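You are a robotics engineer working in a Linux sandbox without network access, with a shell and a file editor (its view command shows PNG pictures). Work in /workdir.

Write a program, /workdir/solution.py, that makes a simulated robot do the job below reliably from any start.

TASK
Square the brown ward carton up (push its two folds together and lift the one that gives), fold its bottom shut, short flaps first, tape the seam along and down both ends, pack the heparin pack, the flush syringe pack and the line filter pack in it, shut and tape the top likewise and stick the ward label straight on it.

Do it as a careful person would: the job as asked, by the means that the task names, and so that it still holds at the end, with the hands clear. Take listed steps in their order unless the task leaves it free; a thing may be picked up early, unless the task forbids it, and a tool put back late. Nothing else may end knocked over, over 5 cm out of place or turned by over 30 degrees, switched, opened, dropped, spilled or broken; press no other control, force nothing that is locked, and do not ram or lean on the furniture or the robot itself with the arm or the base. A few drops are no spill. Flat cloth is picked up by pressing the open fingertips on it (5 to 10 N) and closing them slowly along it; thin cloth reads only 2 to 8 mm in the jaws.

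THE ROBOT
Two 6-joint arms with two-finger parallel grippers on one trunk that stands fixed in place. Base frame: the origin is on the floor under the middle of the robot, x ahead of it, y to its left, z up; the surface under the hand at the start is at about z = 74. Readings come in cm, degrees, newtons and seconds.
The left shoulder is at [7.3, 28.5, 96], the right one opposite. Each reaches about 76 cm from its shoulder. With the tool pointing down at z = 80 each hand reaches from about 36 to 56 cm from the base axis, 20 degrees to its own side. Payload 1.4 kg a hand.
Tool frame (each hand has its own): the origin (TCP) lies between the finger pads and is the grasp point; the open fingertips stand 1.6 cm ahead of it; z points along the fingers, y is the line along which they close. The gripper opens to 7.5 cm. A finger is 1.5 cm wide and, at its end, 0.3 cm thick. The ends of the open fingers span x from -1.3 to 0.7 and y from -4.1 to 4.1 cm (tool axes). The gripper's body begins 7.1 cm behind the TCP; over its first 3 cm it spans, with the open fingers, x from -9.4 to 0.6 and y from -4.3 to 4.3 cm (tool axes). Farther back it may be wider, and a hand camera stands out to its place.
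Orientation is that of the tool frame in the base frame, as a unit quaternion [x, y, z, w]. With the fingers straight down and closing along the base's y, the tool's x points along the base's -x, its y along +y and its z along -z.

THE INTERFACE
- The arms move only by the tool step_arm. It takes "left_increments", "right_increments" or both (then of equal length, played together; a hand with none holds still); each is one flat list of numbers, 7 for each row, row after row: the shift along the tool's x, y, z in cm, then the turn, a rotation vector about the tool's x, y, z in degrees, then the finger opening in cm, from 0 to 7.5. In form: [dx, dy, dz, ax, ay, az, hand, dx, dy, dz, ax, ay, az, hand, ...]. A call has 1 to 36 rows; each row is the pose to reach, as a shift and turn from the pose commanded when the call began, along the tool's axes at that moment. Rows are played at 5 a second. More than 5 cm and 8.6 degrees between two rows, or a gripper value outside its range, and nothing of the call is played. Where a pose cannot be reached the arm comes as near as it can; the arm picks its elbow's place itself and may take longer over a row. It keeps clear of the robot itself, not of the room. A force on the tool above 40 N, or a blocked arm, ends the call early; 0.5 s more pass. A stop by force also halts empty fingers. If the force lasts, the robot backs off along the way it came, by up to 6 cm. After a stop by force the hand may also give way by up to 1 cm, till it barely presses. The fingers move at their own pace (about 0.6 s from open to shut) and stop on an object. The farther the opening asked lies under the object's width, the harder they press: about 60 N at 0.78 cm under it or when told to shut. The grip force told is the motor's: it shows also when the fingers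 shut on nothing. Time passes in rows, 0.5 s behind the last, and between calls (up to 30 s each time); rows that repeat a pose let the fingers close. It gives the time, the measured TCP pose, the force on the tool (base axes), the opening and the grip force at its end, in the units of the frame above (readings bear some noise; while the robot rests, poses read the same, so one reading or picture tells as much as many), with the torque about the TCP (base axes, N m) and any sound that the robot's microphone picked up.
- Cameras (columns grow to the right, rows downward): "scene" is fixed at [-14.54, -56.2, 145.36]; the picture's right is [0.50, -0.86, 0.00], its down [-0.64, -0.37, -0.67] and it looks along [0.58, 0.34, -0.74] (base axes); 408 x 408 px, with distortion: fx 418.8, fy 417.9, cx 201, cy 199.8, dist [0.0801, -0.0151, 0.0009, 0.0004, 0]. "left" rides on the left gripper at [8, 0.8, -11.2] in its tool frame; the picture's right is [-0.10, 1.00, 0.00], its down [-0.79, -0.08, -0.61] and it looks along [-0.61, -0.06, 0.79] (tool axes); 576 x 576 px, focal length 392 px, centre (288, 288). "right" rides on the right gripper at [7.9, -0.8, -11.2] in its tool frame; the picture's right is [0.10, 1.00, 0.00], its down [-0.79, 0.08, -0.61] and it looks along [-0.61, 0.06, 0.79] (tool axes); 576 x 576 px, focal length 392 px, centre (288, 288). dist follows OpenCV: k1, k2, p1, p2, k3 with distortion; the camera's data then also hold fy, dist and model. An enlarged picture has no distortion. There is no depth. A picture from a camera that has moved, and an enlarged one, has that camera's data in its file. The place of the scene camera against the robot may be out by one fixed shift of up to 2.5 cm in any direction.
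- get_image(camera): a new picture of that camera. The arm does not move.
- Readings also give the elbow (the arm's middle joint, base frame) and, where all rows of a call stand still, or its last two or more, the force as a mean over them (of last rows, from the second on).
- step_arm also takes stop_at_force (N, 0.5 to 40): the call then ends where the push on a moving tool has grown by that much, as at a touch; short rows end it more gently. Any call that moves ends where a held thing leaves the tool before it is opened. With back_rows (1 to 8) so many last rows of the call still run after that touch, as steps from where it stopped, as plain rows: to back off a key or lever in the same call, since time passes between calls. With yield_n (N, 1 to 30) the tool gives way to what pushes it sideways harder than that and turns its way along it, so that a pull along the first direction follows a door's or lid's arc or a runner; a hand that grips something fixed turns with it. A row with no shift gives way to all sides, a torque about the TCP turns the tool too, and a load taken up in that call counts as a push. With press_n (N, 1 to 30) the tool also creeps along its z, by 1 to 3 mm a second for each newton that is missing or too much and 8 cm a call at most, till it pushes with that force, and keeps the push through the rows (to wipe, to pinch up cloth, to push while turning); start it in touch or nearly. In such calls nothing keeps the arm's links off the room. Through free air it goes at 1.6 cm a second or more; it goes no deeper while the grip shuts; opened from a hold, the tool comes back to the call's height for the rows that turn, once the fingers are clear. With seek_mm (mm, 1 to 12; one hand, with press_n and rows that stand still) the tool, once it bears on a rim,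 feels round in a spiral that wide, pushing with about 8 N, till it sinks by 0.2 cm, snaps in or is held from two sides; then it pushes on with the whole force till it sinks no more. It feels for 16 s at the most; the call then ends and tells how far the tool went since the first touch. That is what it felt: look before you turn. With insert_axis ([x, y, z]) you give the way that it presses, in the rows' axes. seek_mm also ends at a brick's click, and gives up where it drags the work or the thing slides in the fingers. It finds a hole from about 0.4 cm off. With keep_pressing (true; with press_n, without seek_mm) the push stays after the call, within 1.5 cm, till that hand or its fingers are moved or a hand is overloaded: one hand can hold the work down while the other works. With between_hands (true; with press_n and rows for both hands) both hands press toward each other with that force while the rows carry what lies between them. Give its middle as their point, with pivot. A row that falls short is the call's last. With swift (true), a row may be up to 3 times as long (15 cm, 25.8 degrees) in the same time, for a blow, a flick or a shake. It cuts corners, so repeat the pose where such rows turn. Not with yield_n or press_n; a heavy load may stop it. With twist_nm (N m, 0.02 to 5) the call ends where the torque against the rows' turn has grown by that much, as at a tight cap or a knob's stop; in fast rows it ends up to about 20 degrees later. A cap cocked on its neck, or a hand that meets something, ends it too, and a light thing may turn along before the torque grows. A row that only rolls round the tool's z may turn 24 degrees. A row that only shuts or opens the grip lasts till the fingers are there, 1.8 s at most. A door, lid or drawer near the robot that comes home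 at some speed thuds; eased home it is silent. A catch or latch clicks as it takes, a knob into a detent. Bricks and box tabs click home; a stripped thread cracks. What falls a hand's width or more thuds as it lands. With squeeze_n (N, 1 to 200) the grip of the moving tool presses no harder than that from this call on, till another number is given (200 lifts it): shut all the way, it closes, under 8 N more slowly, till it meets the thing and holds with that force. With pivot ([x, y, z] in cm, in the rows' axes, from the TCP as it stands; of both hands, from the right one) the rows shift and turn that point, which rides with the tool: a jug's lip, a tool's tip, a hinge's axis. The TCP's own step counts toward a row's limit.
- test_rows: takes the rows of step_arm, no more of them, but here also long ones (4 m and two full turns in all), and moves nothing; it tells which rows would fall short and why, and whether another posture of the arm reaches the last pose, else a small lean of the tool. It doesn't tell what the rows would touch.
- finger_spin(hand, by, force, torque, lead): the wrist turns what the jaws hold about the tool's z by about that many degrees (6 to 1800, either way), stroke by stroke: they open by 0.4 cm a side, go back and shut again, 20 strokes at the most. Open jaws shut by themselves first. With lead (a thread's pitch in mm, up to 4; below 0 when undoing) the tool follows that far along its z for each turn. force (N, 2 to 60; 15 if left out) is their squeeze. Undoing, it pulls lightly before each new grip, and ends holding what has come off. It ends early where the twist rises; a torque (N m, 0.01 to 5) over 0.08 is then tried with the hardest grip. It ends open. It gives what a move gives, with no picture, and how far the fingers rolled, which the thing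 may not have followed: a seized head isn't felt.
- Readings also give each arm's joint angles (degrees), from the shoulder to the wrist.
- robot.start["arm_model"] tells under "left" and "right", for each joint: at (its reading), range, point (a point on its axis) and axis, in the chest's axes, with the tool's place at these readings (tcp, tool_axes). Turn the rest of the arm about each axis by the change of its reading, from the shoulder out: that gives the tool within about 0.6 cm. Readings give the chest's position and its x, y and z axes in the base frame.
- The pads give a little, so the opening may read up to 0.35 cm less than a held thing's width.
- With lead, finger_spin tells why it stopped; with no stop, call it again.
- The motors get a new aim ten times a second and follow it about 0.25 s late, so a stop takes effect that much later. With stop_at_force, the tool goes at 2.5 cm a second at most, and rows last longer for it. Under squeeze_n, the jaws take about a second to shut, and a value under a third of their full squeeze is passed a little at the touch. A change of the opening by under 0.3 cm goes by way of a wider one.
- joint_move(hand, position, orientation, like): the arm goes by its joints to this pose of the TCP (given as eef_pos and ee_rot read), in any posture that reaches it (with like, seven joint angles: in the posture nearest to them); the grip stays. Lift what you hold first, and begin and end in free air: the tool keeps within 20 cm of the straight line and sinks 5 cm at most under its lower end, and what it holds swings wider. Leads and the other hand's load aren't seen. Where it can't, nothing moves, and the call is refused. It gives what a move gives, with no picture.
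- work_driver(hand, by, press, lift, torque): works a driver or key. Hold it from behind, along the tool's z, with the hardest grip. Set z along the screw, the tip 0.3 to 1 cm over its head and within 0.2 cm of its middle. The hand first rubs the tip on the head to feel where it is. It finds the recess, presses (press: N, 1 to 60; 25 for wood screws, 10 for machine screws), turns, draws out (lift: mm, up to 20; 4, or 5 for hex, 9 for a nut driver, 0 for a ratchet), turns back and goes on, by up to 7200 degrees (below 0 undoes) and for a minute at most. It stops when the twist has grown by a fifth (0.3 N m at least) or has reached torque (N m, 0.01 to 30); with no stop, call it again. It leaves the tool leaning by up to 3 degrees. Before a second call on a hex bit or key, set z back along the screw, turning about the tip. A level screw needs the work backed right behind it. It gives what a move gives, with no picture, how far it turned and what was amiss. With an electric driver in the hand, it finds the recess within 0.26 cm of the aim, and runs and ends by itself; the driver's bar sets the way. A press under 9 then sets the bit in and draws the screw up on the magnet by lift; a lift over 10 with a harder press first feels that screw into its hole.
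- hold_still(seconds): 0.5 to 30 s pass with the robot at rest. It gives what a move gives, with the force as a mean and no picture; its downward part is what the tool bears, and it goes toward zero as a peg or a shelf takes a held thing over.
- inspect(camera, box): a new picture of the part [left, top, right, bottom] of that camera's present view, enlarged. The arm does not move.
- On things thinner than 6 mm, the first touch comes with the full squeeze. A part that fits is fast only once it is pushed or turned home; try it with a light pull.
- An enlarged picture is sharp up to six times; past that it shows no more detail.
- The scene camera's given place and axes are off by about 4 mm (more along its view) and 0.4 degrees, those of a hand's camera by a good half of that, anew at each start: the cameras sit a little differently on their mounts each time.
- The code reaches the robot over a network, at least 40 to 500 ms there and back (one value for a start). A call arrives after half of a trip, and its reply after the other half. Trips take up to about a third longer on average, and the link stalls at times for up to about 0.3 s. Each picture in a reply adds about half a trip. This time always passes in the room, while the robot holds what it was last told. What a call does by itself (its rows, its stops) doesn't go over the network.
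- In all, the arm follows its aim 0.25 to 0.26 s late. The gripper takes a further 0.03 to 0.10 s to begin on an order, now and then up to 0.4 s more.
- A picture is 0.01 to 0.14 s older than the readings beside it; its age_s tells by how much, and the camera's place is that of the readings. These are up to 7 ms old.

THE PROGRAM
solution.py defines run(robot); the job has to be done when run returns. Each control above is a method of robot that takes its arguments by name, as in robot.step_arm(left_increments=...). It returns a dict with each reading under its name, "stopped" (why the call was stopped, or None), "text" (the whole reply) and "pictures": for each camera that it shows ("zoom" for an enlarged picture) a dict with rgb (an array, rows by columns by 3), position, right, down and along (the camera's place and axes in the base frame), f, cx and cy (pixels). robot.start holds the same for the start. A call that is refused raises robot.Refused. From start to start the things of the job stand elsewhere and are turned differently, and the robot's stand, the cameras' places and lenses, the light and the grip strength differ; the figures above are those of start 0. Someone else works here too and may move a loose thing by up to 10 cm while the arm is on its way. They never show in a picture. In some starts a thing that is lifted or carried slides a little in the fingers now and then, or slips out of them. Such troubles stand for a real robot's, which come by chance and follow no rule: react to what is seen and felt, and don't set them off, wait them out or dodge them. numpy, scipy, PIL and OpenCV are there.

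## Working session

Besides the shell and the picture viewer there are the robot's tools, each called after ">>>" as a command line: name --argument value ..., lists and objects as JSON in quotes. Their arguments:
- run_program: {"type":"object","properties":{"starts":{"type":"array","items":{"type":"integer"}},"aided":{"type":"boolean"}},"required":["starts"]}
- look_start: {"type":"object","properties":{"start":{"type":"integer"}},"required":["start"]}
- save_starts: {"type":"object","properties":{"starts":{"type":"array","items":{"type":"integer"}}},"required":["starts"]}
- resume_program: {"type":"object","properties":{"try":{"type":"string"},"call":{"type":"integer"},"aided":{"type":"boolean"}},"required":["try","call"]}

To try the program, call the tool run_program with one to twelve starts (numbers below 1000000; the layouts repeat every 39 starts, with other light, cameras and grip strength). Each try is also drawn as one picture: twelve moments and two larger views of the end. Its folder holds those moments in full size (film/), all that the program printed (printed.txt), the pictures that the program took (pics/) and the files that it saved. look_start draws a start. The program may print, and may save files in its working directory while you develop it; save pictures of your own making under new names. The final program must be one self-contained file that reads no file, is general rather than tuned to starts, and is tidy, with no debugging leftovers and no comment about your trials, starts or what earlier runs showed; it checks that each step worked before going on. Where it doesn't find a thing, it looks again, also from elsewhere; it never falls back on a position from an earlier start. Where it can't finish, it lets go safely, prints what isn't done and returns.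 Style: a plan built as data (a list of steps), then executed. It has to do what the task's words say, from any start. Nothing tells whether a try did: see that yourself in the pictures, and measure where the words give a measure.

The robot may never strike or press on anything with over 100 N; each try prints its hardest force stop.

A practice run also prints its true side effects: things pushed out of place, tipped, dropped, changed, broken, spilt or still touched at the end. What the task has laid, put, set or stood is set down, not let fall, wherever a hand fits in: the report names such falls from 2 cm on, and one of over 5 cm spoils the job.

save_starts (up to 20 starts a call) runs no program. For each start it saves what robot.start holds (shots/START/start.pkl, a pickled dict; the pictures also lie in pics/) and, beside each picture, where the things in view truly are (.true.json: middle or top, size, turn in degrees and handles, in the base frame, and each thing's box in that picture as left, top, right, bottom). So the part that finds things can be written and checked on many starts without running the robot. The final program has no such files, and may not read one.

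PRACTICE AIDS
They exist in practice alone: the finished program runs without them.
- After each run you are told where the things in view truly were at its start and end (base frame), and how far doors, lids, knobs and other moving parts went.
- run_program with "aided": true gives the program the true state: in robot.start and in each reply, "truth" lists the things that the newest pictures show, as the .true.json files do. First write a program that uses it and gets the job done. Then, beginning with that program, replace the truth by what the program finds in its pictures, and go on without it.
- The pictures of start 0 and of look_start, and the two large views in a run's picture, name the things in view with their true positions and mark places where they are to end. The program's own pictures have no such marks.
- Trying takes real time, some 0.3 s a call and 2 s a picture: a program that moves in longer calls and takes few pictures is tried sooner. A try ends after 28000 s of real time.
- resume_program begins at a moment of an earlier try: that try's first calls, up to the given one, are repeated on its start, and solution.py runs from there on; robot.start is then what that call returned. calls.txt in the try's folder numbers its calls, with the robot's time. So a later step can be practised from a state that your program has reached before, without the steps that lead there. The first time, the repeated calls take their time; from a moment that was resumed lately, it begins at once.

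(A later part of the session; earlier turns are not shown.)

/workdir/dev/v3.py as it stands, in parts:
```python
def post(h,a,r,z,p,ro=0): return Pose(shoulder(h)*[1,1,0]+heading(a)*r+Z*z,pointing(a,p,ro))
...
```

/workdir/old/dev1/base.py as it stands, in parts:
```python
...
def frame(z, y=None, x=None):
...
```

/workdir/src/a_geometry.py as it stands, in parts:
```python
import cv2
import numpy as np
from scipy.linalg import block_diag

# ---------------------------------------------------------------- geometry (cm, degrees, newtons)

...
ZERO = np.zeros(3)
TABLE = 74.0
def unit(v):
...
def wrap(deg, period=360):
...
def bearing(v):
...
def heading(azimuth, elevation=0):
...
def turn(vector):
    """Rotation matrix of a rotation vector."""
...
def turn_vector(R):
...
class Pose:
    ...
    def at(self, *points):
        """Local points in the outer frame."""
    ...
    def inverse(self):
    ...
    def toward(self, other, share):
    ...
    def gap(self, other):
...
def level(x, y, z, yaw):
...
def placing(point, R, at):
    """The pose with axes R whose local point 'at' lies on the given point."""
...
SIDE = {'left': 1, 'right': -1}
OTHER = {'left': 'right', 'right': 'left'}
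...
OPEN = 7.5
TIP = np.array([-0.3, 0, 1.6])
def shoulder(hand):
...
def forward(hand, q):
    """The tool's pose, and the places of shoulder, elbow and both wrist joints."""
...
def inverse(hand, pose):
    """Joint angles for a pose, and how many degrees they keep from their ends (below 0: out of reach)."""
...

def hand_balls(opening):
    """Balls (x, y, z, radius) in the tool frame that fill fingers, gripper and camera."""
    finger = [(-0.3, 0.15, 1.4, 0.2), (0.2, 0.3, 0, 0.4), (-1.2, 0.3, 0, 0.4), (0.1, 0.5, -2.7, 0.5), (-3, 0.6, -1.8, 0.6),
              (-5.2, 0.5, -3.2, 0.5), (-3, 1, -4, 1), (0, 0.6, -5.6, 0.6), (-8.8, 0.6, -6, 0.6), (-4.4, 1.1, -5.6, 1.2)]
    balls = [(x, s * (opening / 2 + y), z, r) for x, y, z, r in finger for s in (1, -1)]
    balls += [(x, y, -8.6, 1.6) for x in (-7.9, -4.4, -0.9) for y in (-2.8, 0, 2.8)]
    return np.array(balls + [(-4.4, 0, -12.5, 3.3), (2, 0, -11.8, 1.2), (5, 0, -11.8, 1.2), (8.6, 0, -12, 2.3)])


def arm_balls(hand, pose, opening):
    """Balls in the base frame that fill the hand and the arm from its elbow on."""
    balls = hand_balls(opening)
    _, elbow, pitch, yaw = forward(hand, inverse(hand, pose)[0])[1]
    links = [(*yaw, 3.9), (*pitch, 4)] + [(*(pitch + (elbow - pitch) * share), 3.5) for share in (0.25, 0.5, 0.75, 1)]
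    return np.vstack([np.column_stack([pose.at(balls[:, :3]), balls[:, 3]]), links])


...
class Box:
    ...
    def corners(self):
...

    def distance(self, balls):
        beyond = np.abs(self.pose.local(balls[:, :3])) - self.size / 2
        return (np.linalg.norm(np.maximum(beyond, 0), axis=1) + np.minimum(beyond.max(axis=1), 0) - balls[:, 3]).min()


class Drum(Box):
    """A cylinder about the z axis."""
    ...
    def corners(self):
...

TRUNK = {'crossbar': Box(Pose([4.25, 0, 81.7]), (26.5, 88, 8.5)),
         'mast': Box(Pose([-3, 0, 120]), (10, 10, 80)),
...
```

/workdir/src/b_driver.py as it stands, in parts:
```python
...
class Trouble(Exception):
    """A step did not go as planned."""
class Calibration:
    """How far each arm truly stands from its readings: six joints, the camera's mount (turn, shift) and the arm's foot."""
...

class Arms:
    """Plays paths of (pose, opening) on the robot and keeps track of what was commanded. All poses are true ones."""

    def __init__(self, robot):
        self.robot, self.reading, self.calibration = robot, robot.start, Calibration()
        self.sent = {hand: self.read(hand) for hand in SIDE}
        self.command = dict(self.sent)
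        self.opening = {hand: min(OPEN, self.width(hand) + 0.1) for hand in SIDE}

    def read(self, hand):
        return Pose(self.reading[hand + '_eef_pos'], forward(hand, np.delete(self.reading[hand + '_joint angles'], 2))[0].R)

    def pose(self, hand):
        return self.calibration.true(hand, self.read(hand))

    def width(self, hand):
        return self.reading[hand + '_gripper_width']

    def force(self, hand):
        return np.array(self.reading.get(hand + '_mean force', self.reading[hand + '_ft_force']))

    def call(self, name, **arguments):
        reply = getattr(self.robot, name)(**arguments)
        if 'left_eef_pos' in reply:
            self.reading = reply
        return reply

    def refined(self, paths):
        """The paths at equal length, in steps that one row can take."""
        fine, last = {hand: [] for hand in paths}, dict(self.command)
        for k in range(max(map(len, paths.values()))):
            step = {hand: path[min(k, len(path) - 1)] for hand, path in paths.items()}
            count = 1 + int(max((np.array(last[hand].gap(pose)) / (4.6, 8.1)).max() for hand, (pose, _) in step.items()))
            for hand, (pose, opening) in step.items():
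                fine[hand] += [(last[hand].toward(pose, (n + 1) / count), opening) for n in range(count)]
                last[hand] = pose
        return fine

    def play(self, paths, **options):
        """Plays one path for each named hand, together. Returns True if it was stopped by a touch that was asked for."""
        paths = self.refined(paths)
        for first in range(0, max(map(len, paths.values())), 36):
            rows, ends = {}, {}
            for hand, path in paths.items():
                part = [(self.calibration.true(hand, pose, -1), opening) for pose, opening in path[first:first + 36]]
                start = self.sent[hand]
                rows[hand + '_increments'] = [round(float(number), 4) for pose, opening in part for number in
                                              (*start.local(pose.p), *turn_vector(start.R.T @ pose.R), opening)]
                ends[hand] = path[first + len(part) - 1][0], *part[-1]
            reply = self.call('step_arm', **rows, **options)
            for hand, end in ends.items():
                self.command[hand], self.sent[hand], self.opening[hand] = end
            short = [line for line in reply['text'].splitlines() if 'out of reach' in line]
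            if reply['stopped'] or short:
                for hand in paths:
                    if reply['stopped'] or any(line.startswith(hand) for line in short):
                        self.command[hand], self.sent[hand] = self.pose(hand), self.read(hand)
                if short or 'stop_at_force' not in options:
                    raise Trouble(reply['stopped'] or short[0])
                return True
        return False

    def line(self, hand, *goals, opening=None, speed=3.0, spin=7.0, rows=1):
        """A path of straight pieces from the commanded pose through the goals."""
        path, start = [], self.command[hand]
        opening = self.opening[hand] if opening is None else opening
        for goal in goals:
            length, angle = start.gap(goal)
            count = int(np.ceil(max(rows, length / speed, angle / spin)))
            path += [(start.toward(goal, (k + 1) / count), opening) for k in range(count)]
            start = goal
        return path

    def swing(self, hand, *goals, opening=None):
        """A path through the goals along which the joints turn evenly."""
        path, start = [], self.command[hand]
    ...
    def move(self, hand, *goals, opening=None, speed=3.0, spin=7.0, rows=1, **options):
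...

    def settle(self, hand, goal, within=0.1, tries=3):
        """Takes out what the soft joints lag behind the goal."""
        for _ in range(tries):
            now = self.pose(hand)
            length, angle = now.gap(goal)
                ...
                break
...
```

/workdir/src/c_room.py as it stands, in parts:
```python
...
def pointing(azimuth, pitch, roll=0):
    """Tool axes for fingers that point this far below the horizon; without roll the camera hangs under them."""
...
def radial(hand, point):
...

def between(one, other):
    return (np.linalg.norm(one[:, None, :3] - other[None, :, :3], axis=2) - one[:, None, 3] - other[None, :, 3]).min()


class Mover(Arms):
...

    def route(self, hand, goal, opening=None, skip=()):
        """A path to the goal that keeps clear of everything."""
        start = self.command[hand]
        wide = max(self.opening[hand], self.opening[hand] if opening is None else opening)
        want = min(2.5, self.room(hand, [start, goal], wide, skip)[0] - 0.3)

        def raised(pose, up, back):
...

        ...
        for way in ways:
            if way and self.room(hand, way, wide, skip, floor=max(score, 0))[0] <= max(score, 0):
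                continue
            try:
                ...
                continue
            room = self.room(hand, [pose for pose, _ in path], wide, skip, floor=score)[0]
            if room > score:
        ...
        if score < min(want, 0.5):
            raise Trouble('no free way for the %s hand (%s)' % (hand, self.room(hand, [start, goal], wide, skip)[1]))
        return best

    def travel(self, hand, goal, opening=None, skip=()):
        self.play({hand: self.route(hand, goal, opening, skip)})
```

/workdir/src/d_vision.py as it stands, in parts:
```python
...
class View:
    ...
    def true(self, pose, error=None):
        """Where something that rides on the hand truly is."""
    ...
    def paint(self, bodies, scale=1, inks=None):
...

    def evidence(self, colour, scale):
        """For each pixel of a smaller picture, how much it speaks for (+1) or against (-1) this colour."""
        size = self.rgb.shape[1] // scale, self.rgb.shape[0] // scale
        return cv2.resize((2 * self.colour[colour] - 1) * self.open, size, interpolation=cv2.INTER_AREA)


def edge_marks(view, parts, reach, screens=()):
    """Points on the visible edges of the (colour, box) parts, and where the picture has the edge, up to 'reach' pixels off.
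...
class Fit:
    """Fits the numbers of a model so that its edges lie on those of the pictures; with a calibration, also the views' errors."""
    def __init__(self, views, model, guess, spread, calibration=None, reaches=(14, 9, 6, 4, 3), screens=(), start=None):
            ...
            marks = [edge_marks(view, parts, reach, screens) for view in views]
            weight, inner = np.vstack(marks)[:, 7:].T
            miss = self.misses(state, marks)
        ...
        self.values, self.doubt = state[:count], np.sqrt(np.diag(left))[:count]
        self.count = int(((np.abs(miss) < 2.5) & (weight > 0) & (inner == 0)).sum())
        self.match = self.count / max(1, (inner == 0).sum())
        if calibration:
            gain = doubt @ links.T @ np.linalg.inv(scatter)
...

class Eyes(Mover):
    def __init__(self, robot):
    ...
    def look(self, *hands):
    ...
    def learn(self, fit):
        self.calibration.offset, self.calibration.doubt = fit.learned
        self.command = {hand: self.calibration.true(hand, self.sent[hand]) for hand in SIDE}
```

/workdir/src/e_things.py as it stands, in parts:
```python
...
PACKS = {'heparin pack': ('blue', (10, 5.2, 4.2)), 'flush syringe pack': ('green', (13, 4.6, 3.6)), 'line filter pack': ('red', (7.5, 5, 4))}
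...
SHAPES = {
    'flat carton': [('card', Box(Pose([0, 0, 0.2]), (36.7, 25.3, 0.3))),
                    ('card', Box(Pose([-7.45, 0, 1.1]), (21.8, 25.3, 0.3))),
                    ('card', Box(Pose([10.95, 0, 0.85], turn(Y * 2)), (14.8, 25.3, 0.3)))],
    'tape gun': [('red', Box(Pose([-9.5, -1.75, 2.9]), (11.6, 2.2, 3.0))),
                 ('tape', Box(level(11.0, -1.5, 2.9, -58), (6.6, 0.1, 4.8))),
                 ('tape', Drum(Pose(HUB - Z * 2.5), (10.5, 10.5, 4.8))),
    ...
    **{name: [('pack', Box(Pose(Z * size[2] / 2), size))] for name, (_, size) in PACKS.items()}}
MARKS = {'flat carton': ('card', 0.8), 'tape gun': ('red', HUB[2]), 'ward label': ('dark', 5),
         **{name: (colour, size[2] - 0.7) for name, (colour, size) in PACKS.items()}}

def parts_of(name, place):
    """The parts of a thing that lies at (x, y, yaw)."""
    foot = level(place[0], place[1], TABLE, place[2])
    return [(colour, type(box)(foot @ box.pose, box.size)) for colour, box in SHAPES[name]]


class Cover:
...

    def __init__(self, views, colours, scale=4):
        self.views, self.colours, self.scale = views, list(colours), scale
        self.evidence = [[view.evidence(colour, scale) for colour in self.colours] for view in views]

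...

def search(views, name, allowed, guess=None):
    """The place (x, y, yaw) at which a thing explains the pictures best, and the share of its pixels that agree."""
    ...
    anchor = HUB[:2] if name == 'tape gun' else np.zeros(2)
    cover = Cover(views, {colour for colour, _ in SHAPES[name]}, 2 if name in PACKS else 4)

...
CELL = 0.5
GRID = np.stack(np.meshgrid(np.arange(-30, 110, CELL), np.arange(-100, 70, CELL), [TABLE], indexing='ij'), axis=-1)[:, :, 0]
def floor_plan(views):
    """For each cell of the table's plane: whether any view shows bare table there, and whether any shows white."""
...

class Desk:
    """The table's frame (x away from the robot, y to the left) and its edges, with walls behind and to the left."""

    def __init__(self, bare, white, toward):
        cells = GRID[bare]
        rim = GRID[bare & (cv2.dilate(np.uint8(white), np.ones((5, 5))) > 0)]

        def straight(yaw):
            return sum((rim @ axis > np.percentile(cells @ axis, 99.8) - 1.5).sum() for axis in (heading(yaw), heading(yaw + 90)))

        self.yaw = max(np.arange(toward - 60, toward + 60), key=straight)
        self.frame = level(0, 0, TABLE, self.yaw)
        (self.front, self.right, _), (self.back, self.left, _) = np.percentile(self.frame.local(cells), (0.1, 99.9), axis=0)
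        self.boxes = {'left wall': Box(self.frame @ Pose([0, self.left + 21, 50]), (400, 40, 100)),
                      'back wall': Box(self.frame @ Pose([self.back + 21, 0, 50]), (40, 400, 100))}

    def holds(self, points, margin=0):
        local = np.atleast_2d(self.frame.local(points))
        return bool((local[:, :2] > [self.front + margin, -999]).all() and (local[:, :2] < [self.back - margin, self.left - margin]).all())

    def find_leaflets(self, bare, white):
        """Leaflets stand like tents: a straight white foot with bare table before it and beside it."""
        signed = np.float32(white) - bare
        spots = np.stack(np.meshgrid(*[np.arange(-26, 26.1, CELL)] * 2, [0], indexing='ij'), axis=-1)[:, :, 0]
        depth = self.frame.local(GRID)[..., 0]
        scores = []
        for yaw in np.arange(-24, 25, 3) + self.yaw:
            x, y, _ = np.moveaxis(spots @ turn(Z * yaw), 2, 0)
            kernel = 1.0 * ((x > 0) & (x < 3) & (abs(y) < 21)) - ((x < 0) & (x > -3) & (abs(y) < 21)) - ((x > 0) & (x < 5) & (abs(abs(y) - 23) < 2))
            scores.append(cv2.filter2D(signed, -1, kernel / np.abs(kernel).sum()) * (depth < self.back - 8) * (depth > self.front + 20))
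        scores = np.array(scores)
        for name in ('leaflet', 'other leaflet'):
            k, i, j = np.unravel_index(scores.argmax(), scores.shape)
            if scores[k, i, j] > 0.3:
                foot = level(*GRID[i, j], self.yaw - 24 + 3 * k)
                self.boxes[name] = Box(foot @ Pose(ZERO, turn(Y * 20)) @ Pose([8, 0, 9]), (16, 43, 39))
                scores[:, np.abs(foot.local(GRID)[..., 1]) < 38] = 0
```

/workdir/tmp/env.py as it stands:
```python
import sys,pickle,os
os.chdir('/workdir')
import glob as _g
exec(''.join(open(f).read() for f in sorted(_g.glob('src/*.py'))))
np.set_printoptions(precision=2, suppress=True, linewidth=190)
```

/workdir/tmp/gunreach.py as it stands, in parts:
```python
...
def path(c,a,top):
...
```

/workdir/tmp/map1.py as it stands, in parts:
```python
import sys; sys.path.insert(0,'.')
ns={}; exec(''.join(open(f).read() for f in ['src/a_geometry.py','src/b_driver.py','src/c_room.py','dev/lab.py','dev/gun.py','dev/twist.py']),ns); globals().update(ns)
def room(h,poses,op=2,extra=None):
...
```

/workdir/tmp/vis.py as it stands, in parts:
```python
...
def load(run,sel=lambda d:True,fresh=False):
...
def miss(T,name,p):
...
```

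View /workdir/tmp/m.png

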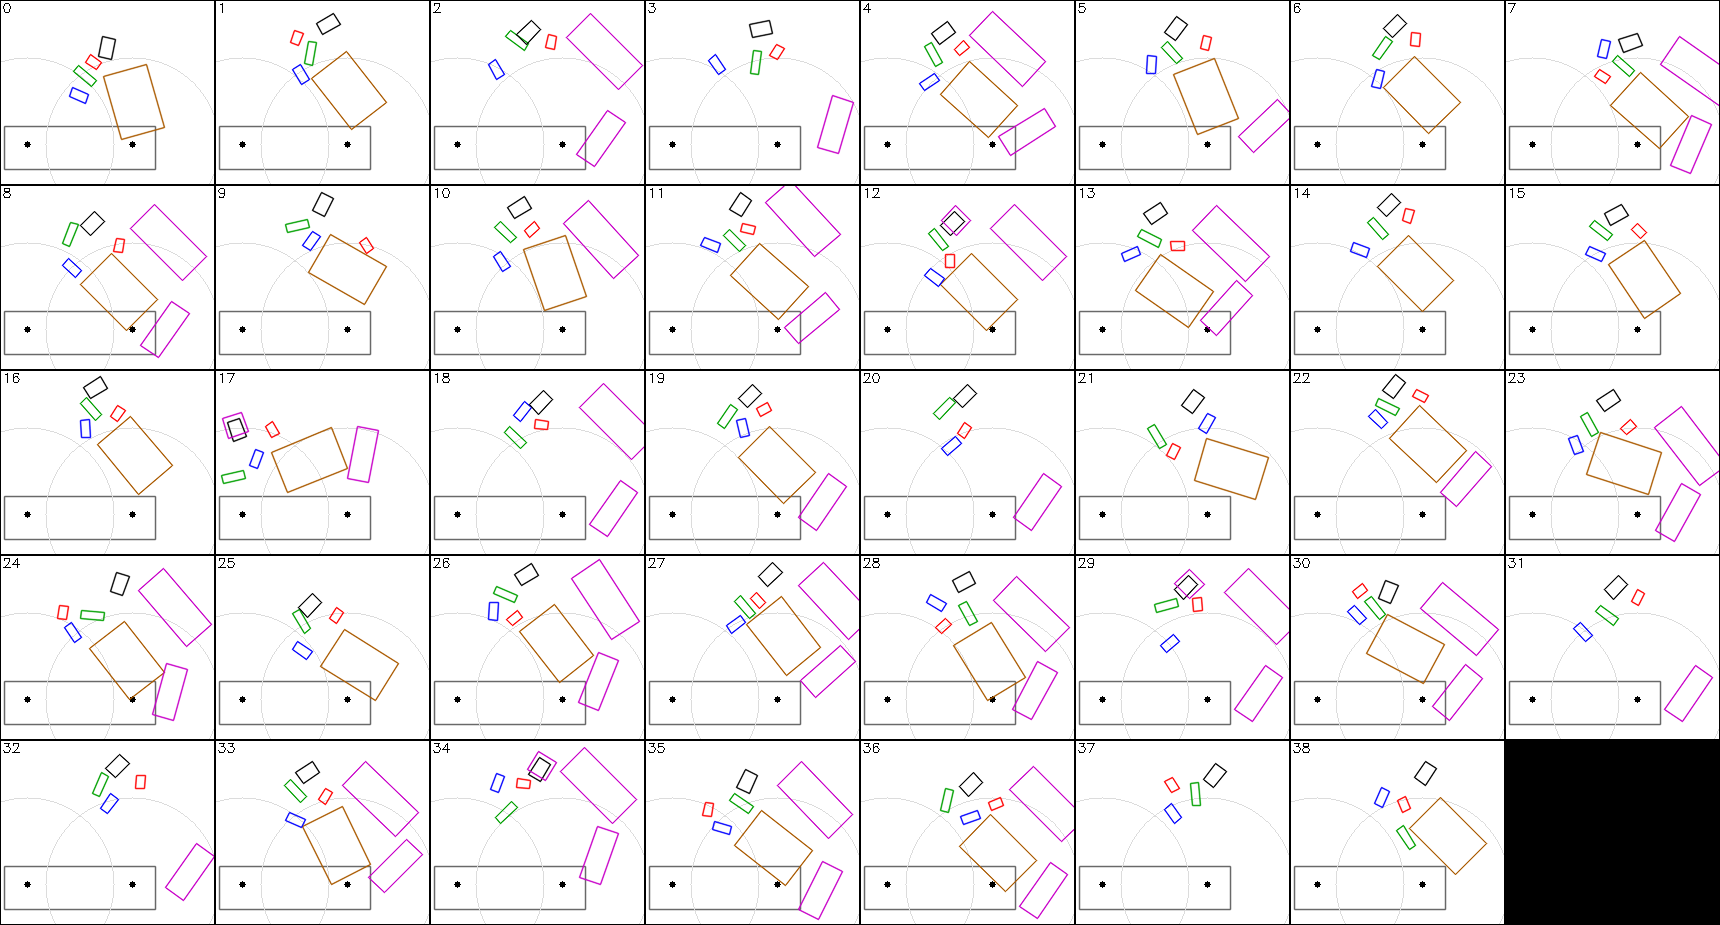

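```bash
cd /workdir && cat runs/052_start17/printed.txt | cut -c1-400 | head; cat runs/052_start17/calls.txt | head -5 | cut -c1-300; grep -h "other arm" runs/*/printed.txt | cut -c1-330 | sort | uniq | head -8; python3 - <<'E'
exec(open('/workdir/tmp/env.py').read())
S=[pickle.load(open(f'shots/{n}/start.pkl','rb')) for n in range(39)]
for h in SIDE:
    P=np.array([s[h+'_eef_pos'] for s in S]); print(h,P.min(0),P.max(0),P.std(0))
g=[]
for s in S:
    B=[arm_balls(h,forward(h,np.delete(s[h+'_joint angles'],2))[0],7.5) for h in SIDE]; g.append(between(*B))
print(np.round(g,0))
E
tail -n 30 runs/053_start22/printed.txt | cut -c1-200
```

```text
  ! 1 ['left hand out of reach, approached as far as the arm can: row 5 (row 5: the arm would meet the other arm; short by 1.5 cm and 3.0 degrees)']
Traceback (most recent call last):
  File "solution.py", line 706, in run
    b.travel(h,post(h,*v),0); b.look(h)
    ~~~~~~~~^^^^^^^^^^^^^^^^
  File "solution.py", line 456, in travel
1 1.7 s step_arm
  ! 1 ['left hand out of reach, approached as far as the arm can: row 5 (row 5: the arm would meet the other arm; short by 1.5 cm and 3.0 degrees)']
  ! 71 ['right hand out of reach, approached as far as the arm can: row 5 (row 5: the arm would meet the other arm; short by 1.8 cm and 5.0 degrees)']
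  ! 72 ['right hand out of reach, approached as far as the arm can: row 1 (row 1: the arm would meet the other arm; short by 1.4 cm and 7.0 degrees)']
<run_path>.Trouble: left hand out of reach, approached as far as the arm can: row 5 (row 5: the arm would meet the other arm; short by 1.5 cm and 3.0 degrees)
right hand out of reach, approached as far as the arm can: row 1 (row 1: the arm would meet the other arm; short by 1.4 cm and 7.0 degrees)
right hand out of reach, approached as far as the arm can: row 5 (row 5: the arm would meet the other arm; short by 1.8 cm and 5.0 degrees)
left [26.69 -3.91 95.53] [32.48 26.8  98.74] [1.7  5.21 0.76]
right [ 23.84 -41.83  95.53] [ 39.88  -3.46 101.97] [3.75 6.13 2.63]
[19. 15. 19. 16. 13. 20. 17. 19. 15. 13. 19. 25. 17. 28. 18. 16. 22. 18. 31. 22. 20. 19. 19. 24. 19. 24. 18. 24. 21. 24. 20. 18. 24. 17. 17. 22. 18. 15. 19.]
```

```bash
cd /workdir && cp -r src old/src2 && python3 - <<'E'
s=open('src/a_geometry.py').read()
s=s.replace('''def arm_balls(hand, pose, opening):
    """Balls in the base frame that fill the hand and the arm from its elbow on."""
    balls = hand_balls(opening)
    _, elbow, pitch, yaw = forward(hand, inverse(hand, pose)[0])[1]
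    links = [(*yaw, 3.9), (*pitch, 4)] + [(*(pitch + (elbow - pitch) * share), 3.5) for share in (0.25, 0.5, 0.75, 1)]
    return np.vstack([np.column_stack([pose.at(balls[:, :3]), balls[:, 3]]), links])
''','''def carried(pose, balls):
    return np.column_stack([pose.at(balls[:, :3]), balls[:, 3]])


def arm_balls(hand, pose, opening, q=None):
    """Balls in the base frame that fill the hand and the arm from its elbow on."""
    _, elbow, pitch, yaw = forward(hand, inverse(hand, pose)[0] if q is None else q)[1]
    links = [(*yaw, 3.9), (*pitch, 4)] + [(*(pitch + (elbow - pitch) * share), 3.5) for share in (0.25, 0.5, 0.75, 1)]
    return np.vstack([carried(pose, hand_balls(opening)), links])


def between(one, other):
    return (cdist(one[:, :3], other[:, :3]) - one[:, None, 3] - other[None, :, 3]).min()
''')
s=s.replace("def hand_balls(opening):","@lru_cache(64)\ndef hand_balls(opening):")
s=s.replace("import cv2\n","from functools import lru_cache\nfrom itertools import product\n\nimport cv2\n").replace("import block_diag\n","import block_diag\nfrom scipy.spatial.distance import cdist\n")
s=s.replace('''
    def distance(self, balls):
        beyond = np.abs(self.pose.local(balls[:, :3])) - self.size / 2
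        return (np.linalg.norm(np.maximum(beyond, 0), axis=1) + np.minimum(beyond.max(axis=1), 0) - balls[:, 3]).min()
''','''
    def balls(self, step=3):
        """Balls that roughly fill the box."""
        radius = min(self.size.min(), step) / 2
        ticks = [np.linspace(radius - side / 2, side / 2 - radius, 1 + int(np.ceil((side - 2 * radius) / step))) for side in self.size]
        return carried(self.pose, np.array([(*point, radius) for point in product(*ticks)]))
''')
s=s.replace('''TRUNK = {''','''class Obstacles:
    """Named boxes, to measure the distance to."""

    def __init__(self, boxes, skip=()):
        self.names = [name for name in boxes if not any(word in name for word in skip)]
        self.R = np.array([boxes[name].pose.R for name in self.names])
        self.p = np.array([boxes[name].pose.p for name in self.names])[:, None]
        self.half = np.array([boxes[name].size / 2 for name in self.names])[:, None]
        self.round = np.array([type(boxes[name]) is Drum for name in self.names])

    def gaps(self, balls):
        local = np.abs((balls[:, :3] - self.p) @ self.R)
        local[self.round, :, :2] = np.linalg.norm(local[self.round, :, :2], axis=2, keepdims=True) * [1, 0]
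        beyond = local - self.half
        return (np.linalg.norm(np.maximum(beyond, 0), axis=2) + np.minimum(beyond.max(axis=2), 0) - balls[:, 3]).min(axis=1)

    def nearest(self, balls):
        return min(zip(self.gaps(balls), self.names))


TRUNK = {''')
open('src/a_geometry.py','w').write(s)

s=open('src/b_driver.py').read()
a=s.index("class Arms:"); b=s.index("    def line(self")
s=s[:a]+'''class Arms:
    """Plays paths of (pose, opening) on the robot and keeps track of what was commanded. All poses are true ones."""

    def __init__(self, robot):
        self.robot, self.reading, self.calibration = robot, robot.start, Calibration()
        self.sent = {hand: self.read(hand) for hand in SIDE}
        self.command, self.lag = dict(self.sent), {hand: Pose() for hand in SIDE}
        self.opening = {hand: min(OPEN, self.width(hand) + 0.1) for hand in SIDE}

    def read(self, hand):
        return Pose(self.reading[hand + '_eef_pos'], forward(hand, np.delete(self.reading[hand + '_joint angles'], 2))[0].R)

    def pose(self, hand):
        return self.calibration.true(hand, self.read(hand))

    def width(self, hand):
        return self.reading[hand + '_gripper_width']

    def call(self, name, **arguments):
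        reply = getattr(self.robot, name)(**arguments)
        if 'left_eef_pos' in reply:
            self.reading = reply
        return reply

    def for_motors(self, hand, pose):
        lag = self.lag[hand]
        return self.calibration.true(hand, Pose(pose.p + lag.p, lag.R @ pose.R), -1)

    def take_stock(self, hand):
        """Works out anew which true pose the motors have been sent to."""
        pose, lag = self.calibration.true(hand, self.sent[hand]), self.lag[hand]
        self.command[hand] = Pose(pose.p - lag.p, lag.R.T @ pose.R)

    def rows(self, paths):
        """The paths for the motors, at equal length and in steps that one row can take; short ones where the arms are close."""
        rows, last = {hand: [] for hand in paths}, dict(self.sent)
        for k in range(max(map(len, paths.values()))):
            step = {hand: path[min(k, len(path) - 1)] for hand, path in paths.items()}
            ahead = {**last, **{hand: self.for_motors(hand, pose) for hand, (pose, _) in step.items()}}
            close = between(*(arm_balls(hand, ahead[hand], OPEN) for hand in SIDE)) < 8
            count = 1 + int(max((np.array(last[hand].gap(ahead[hand])) / ((1.6, 5.2) if close else (4.7, 8.2))).max() for hand in step))
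            for hand, (_, opening) in step.items():
                rows[hand] += [(last[hand].toward(ahead[hand], (n + 1) / count), opening) for n in range(count)]
            last = ahead
        return rows

    def play(self, paths, **options):
        """Plays one path for each named hand, together. Returns what was said of it."""
        rows, text = self.rows(paths), ''
        for first in range(0, max(map(len, rows.values())), 36):
            parts = {hand: path[first:first + 36] for hand, path in rows.items()}
            reply = self.call('step_arm', **options, **{
                hand + '_increments': [round(float(number), 4) for pose, opening in part for number in
                                       (*self.sent[hand].local(pose.p), *turn_vector(self.sent[hand].R.T @ pose.R), opening)]
                for hand, part in parts.items()})
            text += reply['text']
            short = [line for line in reply['text'].splitlines() if 'out of reach' in line]
            for hand, part in parts.items():
                self.sent[hand], self.opening[hand] = part[-1]
                if reply['stopped'] or any(line.startswith(hand) for line in short):
                    self.sent[hand], self.lag[hand] = self.read(hand), Pose()
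                self.take_stock(hand)
            if reply['stopped'] or short:
                raise Trouble(reply['stopped'] or short[0])
        self.command.update({hand: path[-1][0] for hand, path in paths.items()})
        return text

'''+s[b:]
a=s.index("    def settle(")
s=s[:a]+'''    def settle(self, *hands, within=0.15, tries=2):
        """Takes out what the soft joints lag behind the command."""
        for _ in range(tries):
            if all(max(np.array(self.pose(hand).gap(self.command[hand])) / (1, 10)) < within for hand in hands):
                break
            for hand in hands:
                now, goal, lag = self.pose(hand), self.command[hand], self.lag[hand]
                self.lag[hand] = Pose(lag.p + goal.p - now.p, goal.R @ now.R.T @ lag.R)
            self.play({hand: self.line(hand, self.command[hand]) for hand in hands})

    def touch(self, hand, pose, way, at=TIP):
        """Feels along the way for a surface that is expected at this pose. Returns how much farther on it lies."""
        for depth in np.arange(0.2, 2.3, 0.4):
            self.move(hand, pose + way * depth, speed=0.5)
            reached = (self.pose(hand).at(at) - pose.at(at)) @ way
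            if reached < depth - 0.45:
                return reached
        raise Trouble('the %s hand felt nothing where it should have touched' % hand)
'''
open('src/b_driver.py','w').write(s)

s=open('src/c_room.py').read()
a=s.index("def between("); b=s.index("    def route(")
s=s[:a]+'''def post(hand, azimuth, reach, height, pitch, roll=0):
    return Pose(shoulder(hand) * [1, 1, 0] + heading(azimuth) * reach + Z * height, pointing(azimuth, pitch, roll))


def postures(hand, point, swings, pitches, rolls=(0,), pitch=None):
    """Tool axes for work at a point, each with a cost for how far it is from the plainest."""
    pitch = np.mean(pitches) if pitch is None else pitch
    return [(abs(a) * 0.008 + abs(p - pitch) * 0.015 + abs(r) * 0.004, pointing(radial(hand, point) + a, p, r))
            for a, p, r in product(swings, pitches, rolls)]


REST = {'left': post('left', -45, 27, 101, 85), 'right': post('right', -60, 20, 98, 96)}
EMPTY = np.zeros((0, 4))


class Mover(Arms):
    """Chooses postures and ways that keep clear of the boxes in self.things."""

    def __init__(self, robot):
        super().__init__(robot)
        self.things, self.load = {}, {hand: EMPTY for hand in SIDE}

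    def balls(self, hand, pose=None, opening=None, q=None):
        pose, opening = pose or self.command[hand], self.opening[hand] if opening is None else opening
        return np.vstack([arm_balls(hand, pose, opening, q), carried(pose, self.load[hand])])

    def gauge(self, hand, opening=None, skip=(), other=None, extra=()):
        """A function that gives the least clearance (cm) of the arm at some poses, and what limits it.

        Five degrees to a joint's end count as 1 cm, and so do 2.5 cm to the other arm."""
        obstacles = Obstacles({**TRUNK, **self.things, **dict(extra), 'table': Box(Pose(Z * (TABLE - 10)), (400, 400, 20))}, skip)
        other = self.balls(OTHER[hand]) if other is None else other

        def room(poses, floor=-99):
            angles, least = [], (99, '')
            for pose in poses:
                q, margin = inverse(hand, pose)
                angles.append(q)
                least = min(least, (margin / 5, 'reach'))
                if least[0] <= floor:
                    return least
            for pose, q in zip(poses, angles):
                balls = self.balls(hand, pose, opening, q)
                least = min(least, obstacles.nearest(balls), (99 if 'arm' in skip else (between(balls, other) - 1) / 2.5, 'arm'))
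                if least[0] <= floor:
                    break
            return least
        return room

    def best(self, hand, choices, poses, enough=2.5, **options):
        """Of (cost, choice) pairs the one whose poses have the most room for their cost: (score, choice, room, limit)."""
        best, gauge = (-99, None, -99, 'reach'), self.gauge(hand, **options)
        for cost, choice in sorted(choices, key=lambda pair: pair[0]):
            if enough - cost <= best[0]:
                break
            room, limit = gauge(poses(choice), best[0] + cost)
            score = min(room, enough, 4 * room - 1.5) - cost
            if score > best[0]:
                best = score, choice, room, limit
        return best

    def choose(self, hand, choices, poses, **options):
        _, choice, room, limit = self.best(hand, choices, poses, **options)
        if room < 0.1:
            raise Trouble('no room for the %s hand (%s)' % (hand, limit))
        return choice

'''+s[b:]
s=s.replace('''        wide = max(self.opening[hand], self.opening[hand] if opening is None else opening)
        want = min(2.5, self.room(hand, [start, goal], wide, skip)[0] - 0.3)
''','''        gauge = self.gauge(hand, max(self.opening[hand], opening or 0), skip)
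        want = min(2.5, gauge([start, goal])[0] - 0.3)
''').replace("self.room(hand, way, wide, skip, floor=max(score, 0))","gauge(way, max(score, 0))").replace("self.room(hand, [pose for pose, _ in path], wide, skip, floor=score)","gauge([pose for pose, _ in path], score)").replace("self.room(hand, [start, goal], wide, skip)[1]","gauge([start, goal])[1]")
a=s.index("    def travel(")
s=s[:a]+'''    def travel(self, hand, goal, opening=None, skip=()):
        self.lag[hand] = Pose()
        self.take_stock(hand)
        if max(self.command[hand].gap(goal)) < 0.5 and opening in (None, self.opening[hand]):
            return
        try:
            self.play({hand: self.route(hand, goal, opening, skip)})
        except Trouble as trouble:
            if 'other arm' not in str(trouble):
                raise
            self.move(hand, self.command[hand] + unit(self.command[hand].p - self.command[OTHER[hand]].p) * 3, speed=1)
            self.play({hand: self.route(hand, goal, opening, skip)})

    def arrive(self, hand, goal, opening=None, skip=()):
        self.travel(hand, goal, opening, skip)
        self.settle(hand)

    def rest(self, *hands):
        for hand in hands:
            self.travel(hand, REST[hand])
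'''
open('src/c_room.py','w').write(s)

s=open('src/d_vision.py').read()
s=s.replace('''        self.command = {hand: self.calibration.true(hand, self.sent[hand]) for hand in SIDE}
''','''        for hand in SIDE:
            self.take_stock(hand)

    def watch(self, hand, target, distance=32, pitches=(45, 60, 75, 90), swings=(-30, -15, 0, 15, 30), **options):
        """Takes a picture with the target well in view."""
        def poses(choice):
            return [placing(target, choice[0], LENS + SIGHT * choice[1])]

        choices = [(cost + abs(more) * 0.06, (R, distance + more)) for cost, R in postures(hand, target, swings, pitches, (-30, 0, 30))
                   for more in (-5, 0, 5, 10, 18)]
        self.travel(hand, *poses(self.choose(hand, choices, poses, enough=3, **options)))
        return self.look(hand)
''').replace("class Eyes(Mover):","LENS, SIGHT = np.array([8, 0, -11.2]), unit([-0.25, 0, 1])\n\n\nclass Eyes(Mover):")
open('src/d_vision.py','w').write(s)
E
cat tmp/rect2.py | head -30; python3 - <<'E'
exec(open('/workdir/tmp/env.py').read())
for h in SIDE: print(inverse(h,REST[h]),REST[h].p,Obstacles(TRUNK).nearest(arm_balls(h,REST[h],7.5)))
E
```

```text
src=open('/workdir/tmp/cal1.py').read(); exec(src[:src.index('out={}')])
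def rect(v,F,z,half,res=.08):
    g=np.arange(-half,half,res); P=np.stack(np.meshgrid(g,-g),-1); P=F.at(np.dstack([P,np.zeros(P.shape[:2])])); P[...,2]=z
    im=sample(v.rgb,v.project(P))
    for k in range(-int(half)//2*2,int(half)+1,2):
        c=int((k+half)/res)
        for j in range(-int(half)//2*2,int(half)+1,2): cv2.circle(im,(c,int((j+half)/res)),2 if k==0 or j==0 else 1,(0,0,255),-1)
    return im
V,T=survey('runs/050_start4'); G=level(*T['red tape gun']['centre'],T['red tape gun']['yaw']); L=level(*T['ward label']['centre'],T['ward label']['yaw'])
ims=[rect(V[1],G,79.6,16),rect(V[6],L,81.5,16),rect(V[4],L,81.5,16)]
C=pickle.load(open('tmp/cal1.pkl','rb'))
for run in ('runs/051_start22',):
    V,T=survey(run); G=level(*T['red tape gun']['centre'],T['red tape gun']['yaw']); L=level(*T['ward label']['centre'],T['ward label']['yaw'])
    for v,r in zip(V,C[run]): v.error=r[4]
    def vis(v,P): return sample(v.open,v.project(P)[None]).mean()
    b=sorted(V,key=lambda v:-vis(v,G.at([[x,y,2] for x in range(-14,15,4) for y in (-4,0,4)]))+np.linalg.norm(v.camera.p-G.p)*.003)
    ims+=[rect(v,G,79,16) for v in b[:3]]
sheet(ims,3,400)
(array([45.  ,  4.89, 92.  , 78.11, 90.  , -0.  ]), np.float64(9.886863556853783)) [ 25.09  10.91 101.  ] (np.float64(13.624971162250596), 'left base')
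(array([-60.  ,  -0.68, 106.62,  80.06,  90.  ,   0.  ]), np.float64(7.940802368844643)) [ 16.   -47.32  98.  ] (np.float64(10.55089963787427), 'right base')
```

```bash
cd /workdir && python3 - <<'E'
s=open('src/d_vision.py').read()
s=s.replace('''def edge_marks(view, parts, reach, screens=()):''','''def agreement(views, parts, screens=()):
    """How many points of the parts' outline the pictures bear out, and their share of those in view."""
    marks = np.vstack([edge_marks(view, parts, 3, screens) for view in views])
    found = marks[marks[:, 8] == 0, 7] > 0
    return found.sum(), found.sum() / max(1, len(found))


def edge_marks(view, parts, reach, screens=()):''')
s=s.replace('''        self.count = int(((np.abs(miss) < 2.5) & (weight > 0) & (inner == 0)).sum())
        self.match = self.count / max(1, (inner == 0).sum())
''','''        self.count, self.match = agreement(views, model(self.values), screens)
''').replace("weight, inner = np.vstack(marks)[:, 7:].T","weight = np.vstack(marks)[:, 7]")
s=s.replace('''    def evidence(self, colour, scale):
        """For each pixel of a smaller picture, how much it speaks for (+1) or against (-1) this colour."""
        size = self.rgb.shape[1] // scale, self.rgb.shape[0] // scale
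        return cv2.resize((2 * self.colour[colour] - 1) * self.open, size, interpolation=cv2.INTER_AREA)
''','''    def evidence(self, colour, scale, screens=()):
        """For each pixel of a smaller picture, how much it speaks for (+1) or against (-1) this colour."""
        size = self.rgb.shape[1] // scale, self.rgb.shape[0] // scale
        evidence = cv2.resize((2 * self.colour[colour] - 1) * self.open, size, interpolation=cv2.INTER_AREA)
        return np.where(self.paint([box.corners() for box in screens], scale), np.maximum(evidence, 0), evidence)

    def ignore(self, boxes):
        """Takes the pale pixels of these boxes out of the picture."""
        self.open *= 1 - self.paint([box.corners() for box in boxes]) * cv2.dilate(np.uint8(self.colour['pack'] > 0.5), np.ones((3, 3)))
''')
open('src/d_vision.py','w').write(s)

s=open('src/e_things.py').read()
s=s.replace("def __init__(self, views, colours, scale=4):","def __init__(self, views, colours, scale=4, screens=()):").replace("view.evidence(colour, scale) for","view.evidence(colour, scale, screens) for")
s=s.replace("def search(views, name, allowed, guess=None):","def search(views, name, allowed, guess=None, screens=()):").replace("2 if name in PACKS else 4)","2 if name in PACKS else 4, screens)")
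s=s.replace('''    foot = level(place[0], place[1], TABLE, place[2])
    return [(colour, type(box)(foot @ box.pose, box.size)) for colour, box in SHAPES[name]]
''','''    frame = place if isinstance(place, Pose) else foot(place)
    return [(colour, type(box)(frame @ box.pose, box.size)) for colour, box in SHAPES[name]]
''').replace('''def parts_of(name, place):
    """The parts of a thing that lies at (x, y, yaw)."""''','''def foot(place):
    return level(place[0], place[1], TABLE, place[2])


def parts_of(name, place):
    """The parts of a thing that has this pose, or lies at this (x, y, yaw)."""''')
s=s.replace('''                 ('tape', Box(level(11.0''','''                 ('dark', Drum(Pose([14.15, -5, 2.9]), (2.4, 2.4, 5.2))),
                 ('tape', Box(level(11.0''')
s=s.replace("MARKS = {","BALLS = {name: np.vstack([box.balls() for _, box in parts]) for name, parts in SHAPES.items()}\nMARKS = {")
a=s.index("class Desk:")
s=s[:a]+'''class Desk:
    """The table's frame (x away from the robot, y to the left), its edges, the walls behind and to the left, and the leaflet."""

    def __init__(self, views, carton):
        bare, white = floor_plan(views)
        cells = GRID[bare]
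        rim = GRID[bare & (cv2.dilate(np.uint8(white), np.ones((5, 5))) > 0)]

        def straight(yaw):
            return sum((rim @ axis > np.percentile(cells @ axis, 99.8) - 1.5).sum() for axis in (heading(yaw), heading(yaw + 90)))

        self.yaw = max(np.arange(-50, 51) + bearing(carton), key=straight)
        self.frame = level(0, 0, TABLE, self.yaw)
        (self.front, _, _), (self.back, self.left, _) = np.percentile(self.frame.local(cells), (0.1, 99.9), axis=0)
        self.boxes = {'left wall': Box(self.frame @ Pose([0, self.left + 21, 50]), (400, 40, 100)),
                      'back wall': Box(self.frame @ Pose([self.back + 21, 0, 50]), (40, 400, 100)),
                      'leaflet': self.leaflet(np.float32(white) - bare, self.frame.local([*carton[:2], 0]))}

    def holds(self, points, margin=0):
        x, y, _ = np.atleast_2d(self.frame.local(points)).T
        return bool(((x > self.front + margin) & (x < self.back - margin) & (y < self.left - margin)).all())

    def leaflet(self, whiteness, carton):
        """It stands like a tent behind the carton: a straight white foot with bare table before it and beside it."""
        spots = np.stack(np.meshgrid(*[np.arange(-26, 26.1, CELL)] * 2, [0], indexing='ij'), axis=-1)[:, :, 0]
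        depth, side, _ = np.moveaxis(self.frame.local(GRID), 2, 0)
        possible = (depth < self.back - 8) & (depth > carton[0] + 10) & (abs(side - carton[1]) < 28)
        yaws, scores = np.arange(-24, 25, 3) + self.yaw, []
        for yaw in yaws:
            x, y, _ = np.moveaxis(spots @ turn(Z * yaw), 2, 0)
            kernel = np.where(abs(y) < 21, np.sign(x) * (abs(x) < 3), -1.0 * ((x > 0) & (x < 5) & (abs(y) < 25)))
            scores.append(cv2.filter2D(whiteness, -1, kernel / np.abs(kernel).sum()) * possible)
        k, i, j = np.unravel_index(np.argmax(scores), np.shape(scores))
        return Box(level(*GRID[i, j], yaws[k]) @ Pose(ZERO, turn(Y * 20)) @ Pose([8, 0, 10]), (16, 43, 37))


# ---------------------------------------------------------------- the carton once it stands

WALLS = {'near': (0, 11, 15, 0), 'inner': (90, 7.5, 22, 0.4), 'far': (180, 11, 15, 0), 'outer': (270, 7.5, 22, 0.4)}
FLAP, CARD = 7.5, 0.35
ON_FLAPS, ON_BOTTOM = 17.8, 10.8


class Carton:
    """Its frame lies on the upper rim, with x toward the end near the left arm and y toward the robot.

    The values are x, y, yaw, how far it is out of square, and how far the four upper flaps are folded in."""

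    def __init__(self, values, height):
        self.values, self.height = np.array(values, float), height
        self.frame = level(values[0], values[1], TABLE + height, values[2])
        self.folds = dict(zip(WALLS, self.values[4:]))

    def folded(self, **folds):
        return Carton([*self.values[:4], *{**self.folds, **folds}.values()], self.height)

    def hinge(self, wall):
        """A frame on the wall's upper hinge, with x outward."""
        yaw, distance, _, rise = WALLS[wall]
        to_middle, outward = (self.values[3], 0) if rise else (0, self.values[3])
        return self.frame @ level(*heading(yaw + to_middle)[:2] * distance, rise, yaw + outward)

    def flap(self, wall, fold=None):
        """The same frame turned with the flap, which runs along z."""
        return self.hinge(wall) @ Pose(ZERO, turn(Y * -(self.folds[wall] if fold is None else fold)))

    def boxes(self):
        boxes = {}
        for wall, (_, _, width, rise) in WALLS.items():
            tall = self.height + rise
            boxes['carton %s wall' % wall] = Box(self.hinge(wall) @ Pose(Z * -tall / 2), (CARD, width + 0.2, tall))
            boxes['carton %s flap' % wall] = Box(self.flap(wall) @ Pose(Z * (FLAP / 2 - 0.1)), (CARD, width - 0.6, FLAP))
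        return boxes

    def parts(self):
        return [('card', box) for box in self.boxes().values()]
'''
open('src/e_things.py','w').write(s)
E
cat > src/f_scene.py <<'E'


# ---------------------------------------------------------------- keeping track of things

POSTS = [('right', -68, 19, 98, 98, 0), ('left', -32, 34, 106, 70, 0), ('right', -25, 21, 100, 92, 25), ('right', 15, 26, 104, 78, -25),
         ('right', 12, 32, 110, 62, 0), ('right', -55, 24, 103, 80, 0), ('left', -52, 34, 107, 70, 20), ('left', -60, 26, 102, 86, -20)]
MORE_POSTS = [('left', -15, 27, 104, 76, 0), ('left', 5, 27, 104, 76, 0), ('left', 25, 27, 104, 76, 0), ('left', -30, 26, 100, 92, 0),
              ('left', -40, 42, 106, 62, 0), ('right', -90, 22, 100, 90, 0), ('right', -40, 30, 104, 76, 0), ('right', 0, 40, 104, 66, 0)]


class Scene(Eyes):
    def __init__(self, robot):
        super().__init__(robot)
        self.places, self.desk, self.carton = {}, None, None

    def put(self, name, place):
        """Notes where a thing lies on the table; None, if it no longer does."""
        self.places.pop(name, None)
        self.things = {key: box for key, box in self.things.items() if not key.startswith(name)}
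        if place is not None:
            self.places[name] = np.array(place, float)
            self.things.update({'%s %d' % (name, k): box for k, (_, box) in enumerate(parts_of(name, place))})

    def stand(self, carton):
        self.carton = carton
        self.things = {key: box for key, box in self.things.items() if not key.startswith('carton')}
        if carton:
            self.things.update(carton.boxes())

    def look(self, *hands):
        views = super().look(*hands)
        for view in views if self.desk else ():
            view.ignore(self.desk.boxes.values())
        return views

    def screens(self):
        return list(self.carton.boxes().values()) if self.carton else []

    def spot(self, views, name):
        """Looks for a thing in the pictures, on this job's part of the table."""
        def allowed(point):
            point = [point[0], point[1], TABLE]
            near = name not in self.places or np.hypot(*(self.places[name][:2] - point[:2])) < 26
            return near and self.desk.holds(point) and (name not in PACKS or self.desk.frame.local(point)[1] > self.desk.border + 15)

        found = search(views, name, allowed, self.places.get(name), self.screens())
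        if not found or found[1] < (0.8 if name in PACKS else 0.68):
            return None
        period = 360 if name in ('tape gun', 'ward label') else 180
        usual = self.places[name][2] if name in self.places else self.desk.yaw + 90
        return np.r_[found[0][:2], usual + wrap(found[0][2] - usual, period)]

    def refine(self, views, fresh):
        """Fits all things to the pictures, starting from these fresh places. False, if the pictures do not bear those out."""
        guess = {**self.places, **fresh}

        def model(values):
            return [part for name, place in zip(guess, values.reshape(-1, 3)) for part in parts_of(name, place)]

        spread = [(3, 3, 10) if name in fresh else (1, 1, 3) for name in guess]
        fit = Fit(views, model, np.ravel(list(guess.values())), np.ravel(spread), self.calibration, screens=self.screens())
        places, doubts = (dict(zip(guess, numbers.reshape(-1, 3))) for numbers in (fit.values, fit.doubt))
        for name in fresh:
            others = [box for other in places if other != name for _, box in parts_of(other, places[other]) if type(box) is Box]
            count, share = agreement(views, parts_of(name, places[name]), self.screens() + others)
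            if count < 12 or share < 0.45 or doubts[name][2] > 5:
                return False
        self.learn(fit)
        for name, place in places.items():
            self.put(name, place)
        return True

    def survey(self):
        self.things, views = {'what may stand on the table': Box(Pose([50, 0, 80]), (200, 200, 12))}, []
        for hand, *numbers in POSTS:
            self.travel(hand, post(hand, *numbers), 0)
            views += self.look(hand)
        more = list(MORE_POSTS)
        while not self.map_table(views):
            free = [(hand, *numbers) for hand, *numbers in more if self.gauge(hand)([post(hand, *numbers)])[0] > 1.5]
            if not free:
                raise Trouble('could not find: ' + ', '.join(name for name in SHAPES if name not in self.places))
            for hand, *numbers in free[:2]:
                more.remove((hand, *numbers))
                self.travel(hand, post(hand, *numbers))
                views += Eyes.look(self, hand)

    def map_table(self, views):
        """Finds the table and all the things in the pictures; True, if none is missing."""
        found = search(views, 'flat carton', lambda point: True)
        if not found:
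            return False
        fit = Fit(views, lambda place: parts_of('flat carton', place), found[0], (5, 5, 10), self.calibration, (40, 28, 18, 10, 6, 4, 3))
        self.desk, self.places = Desk(views, fit.values), {}
        self.things.update(self.desk.boxes)
        views = [copy(view) for view in views]
        for view in views:
            view.ignore(self.desk.boxes.values())
        fresh = {'flat carton': np.r_[fit.values[:2], self.desk.yaw + 90 + wrap(fit.values[2] - self.desk.yaw - 90, 180)]}
        for name in list(SHAPES)[1:]:
            fresh[name] = self.spot(views, name)
            if fresh[name] is None:
                self.places = {name: place for name, place in fresh.items() if place is not None}
                return False
            if name == 'tape gun':
                self.desk.border = self.desk.frame.local(carried(foot(fresh[name]), BALLS[name])[:, :3])[:, 1].min() - 7
        self.things = {**self.desk.boxes, 'other work': Box(self.desk.frame @ Pose([60, self.desk.border - 30, 0]), (200, 60, 18))}
        return self.refine(views, fresh)

    def middle(self, name):
        return foot(self.places[name]).at(Z * MARKS[name][1])

    def locate(self, name, hand, views=()):
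        """Finds a thing anew: in these pictures, else by looking for it from farther and farther off. Returns how far it has moved."""
        before, views = self.places[name], list(views)
        for eye, distance in [(None, 0)] * bool(views) + [(hand, 34), (hand, 50), (OTHER[hand], 50), (hand, 62), (OTHER[hand], 62)]:
            if eye:
                if eye != hand:
                    self.rest(hand)
                views += self.watch(eye, self.middle(name), distance + 10 * (name == 'flat carton'))
                if eye != hand:
                    self.rest(eye)
            place = self.spot(views[-2:], name)
            if place is not None and self.refine(views[-2:], {name: place}):
                return max(np.hypot(*(self.places[name] - before)[:2]), abs(self.places[name][2] - before[2]) / 6)
        raise Trouble('the %s is nowhere to be seen' % name)
E
sed -i 's/^from functools import lru_cache/from copy import copy\nfrom functools import lru_cache/' src/a_geometry.py
sed -i "s/        self.open \*= 1 - self.paint(\[box.corners() for box in boxes\]) \* cv2.dilate(np.uint8(self.colour\['pack'\] > 0.5), np.ones((3, 3)))/        pale = cv2.dilate(np.uint8(self.colour['pack'] > 0.5), np.ones((3, 3)))\n        self.open = self.open * (1 - self.paint([box.corners() for box in boxes]) * pale)/" src/d_vision.py
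cat > tmp/sv1.py <<'E'
exec(open('/workdir/tmp/vis.py').read())
import time
class Off(Scene):
    def __init__(s,cal): s.places,s.desk,s.carton,s.things,s.calibration={},None,None,{},cal
    def take_stock(s,h): pass
for run in sys.argv[1:]:
    V=load(run,lambda d:d['step'] in('','survey'),fresh=True); T=V[-1].T; b=Off(V[0].cal); t=time.time()
    ok=b.map_table(V); D=b.desk
    print(run,ok,round(time.time()-t),np.round([D.yaw,D.front,D.back,D.left]),D.boxes['leaflet'].pose.p[:2],T['carton leaflet']['centre'][:2],*[f'{n[:3]}{miss(T,n,p)}' for n,p in b.places.items()])
E
python3 tmp/sv1.py runs/052_start{0,13,36,7,27}
```

```text
runs/052_start0 True 11 [-45.  17.  90.  50.] [ 55.66 -53.78] [53.3, -52.2] fla[1.2 0.1 1.7] tap[ 1.7 -0.4  2.3] war[1.1 0.9 1.8] hep[0.6 0.6 1. ] flu[0.8 0.7 2. ] lin[0.8 0.9 0.8]
runs/052_start13 True 11 [-45.  18.  91.  65.] [ 57.78 -45.19] [55.1, -43.4] fla[0.9 0.2 0.1] tap[ 1.   0.1 -0.6] war[1.1 0.3 0.8] hep[0.8 0.4 0.6] flu[ 1.2  0.4 -0.3] lin[0.9 0.4 0.1]
runs/052_start36 True 13 [-45.  21.  94.  44.] [ 52.67 -62.8 ] [52.0, -61.2] fla[-0.1  0.   0.5] tap[-0.3 -0.1  0.8] war[-0.1  0.1  0. ] hep[-0.1  0.   0.8] flu[0.1 0.2 0.3] lin[-0.2  0.1 -0.6]
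runs/052_start7 True 15 [-46.  25.  98.  45.] [ 48.78 -66.52] [47.6, -65.7] fla[0.2 0.5 1.4] tap[0.3 0.1 2. ] war[-0.2  0.9  1.8] hep[-0.2  0.9  0.4] flu[0.1 0.9 0.4] lin[-0.2  0.7  0.4]
runs/052_start27 True 18 [-46.  29.  98.  54.] [ 61.06 -65.4 ] [62.5, -63.4] fla[-1.9 -0.2  0.1] tap[-1.8 -0.1  1.3] war[-2.  -0.2 -0.4] hep[-1.7 -0.1 -0. ] flu[-1.4 -0.1 -0.4] lin[-1.8 -0.2 -0.3]
```

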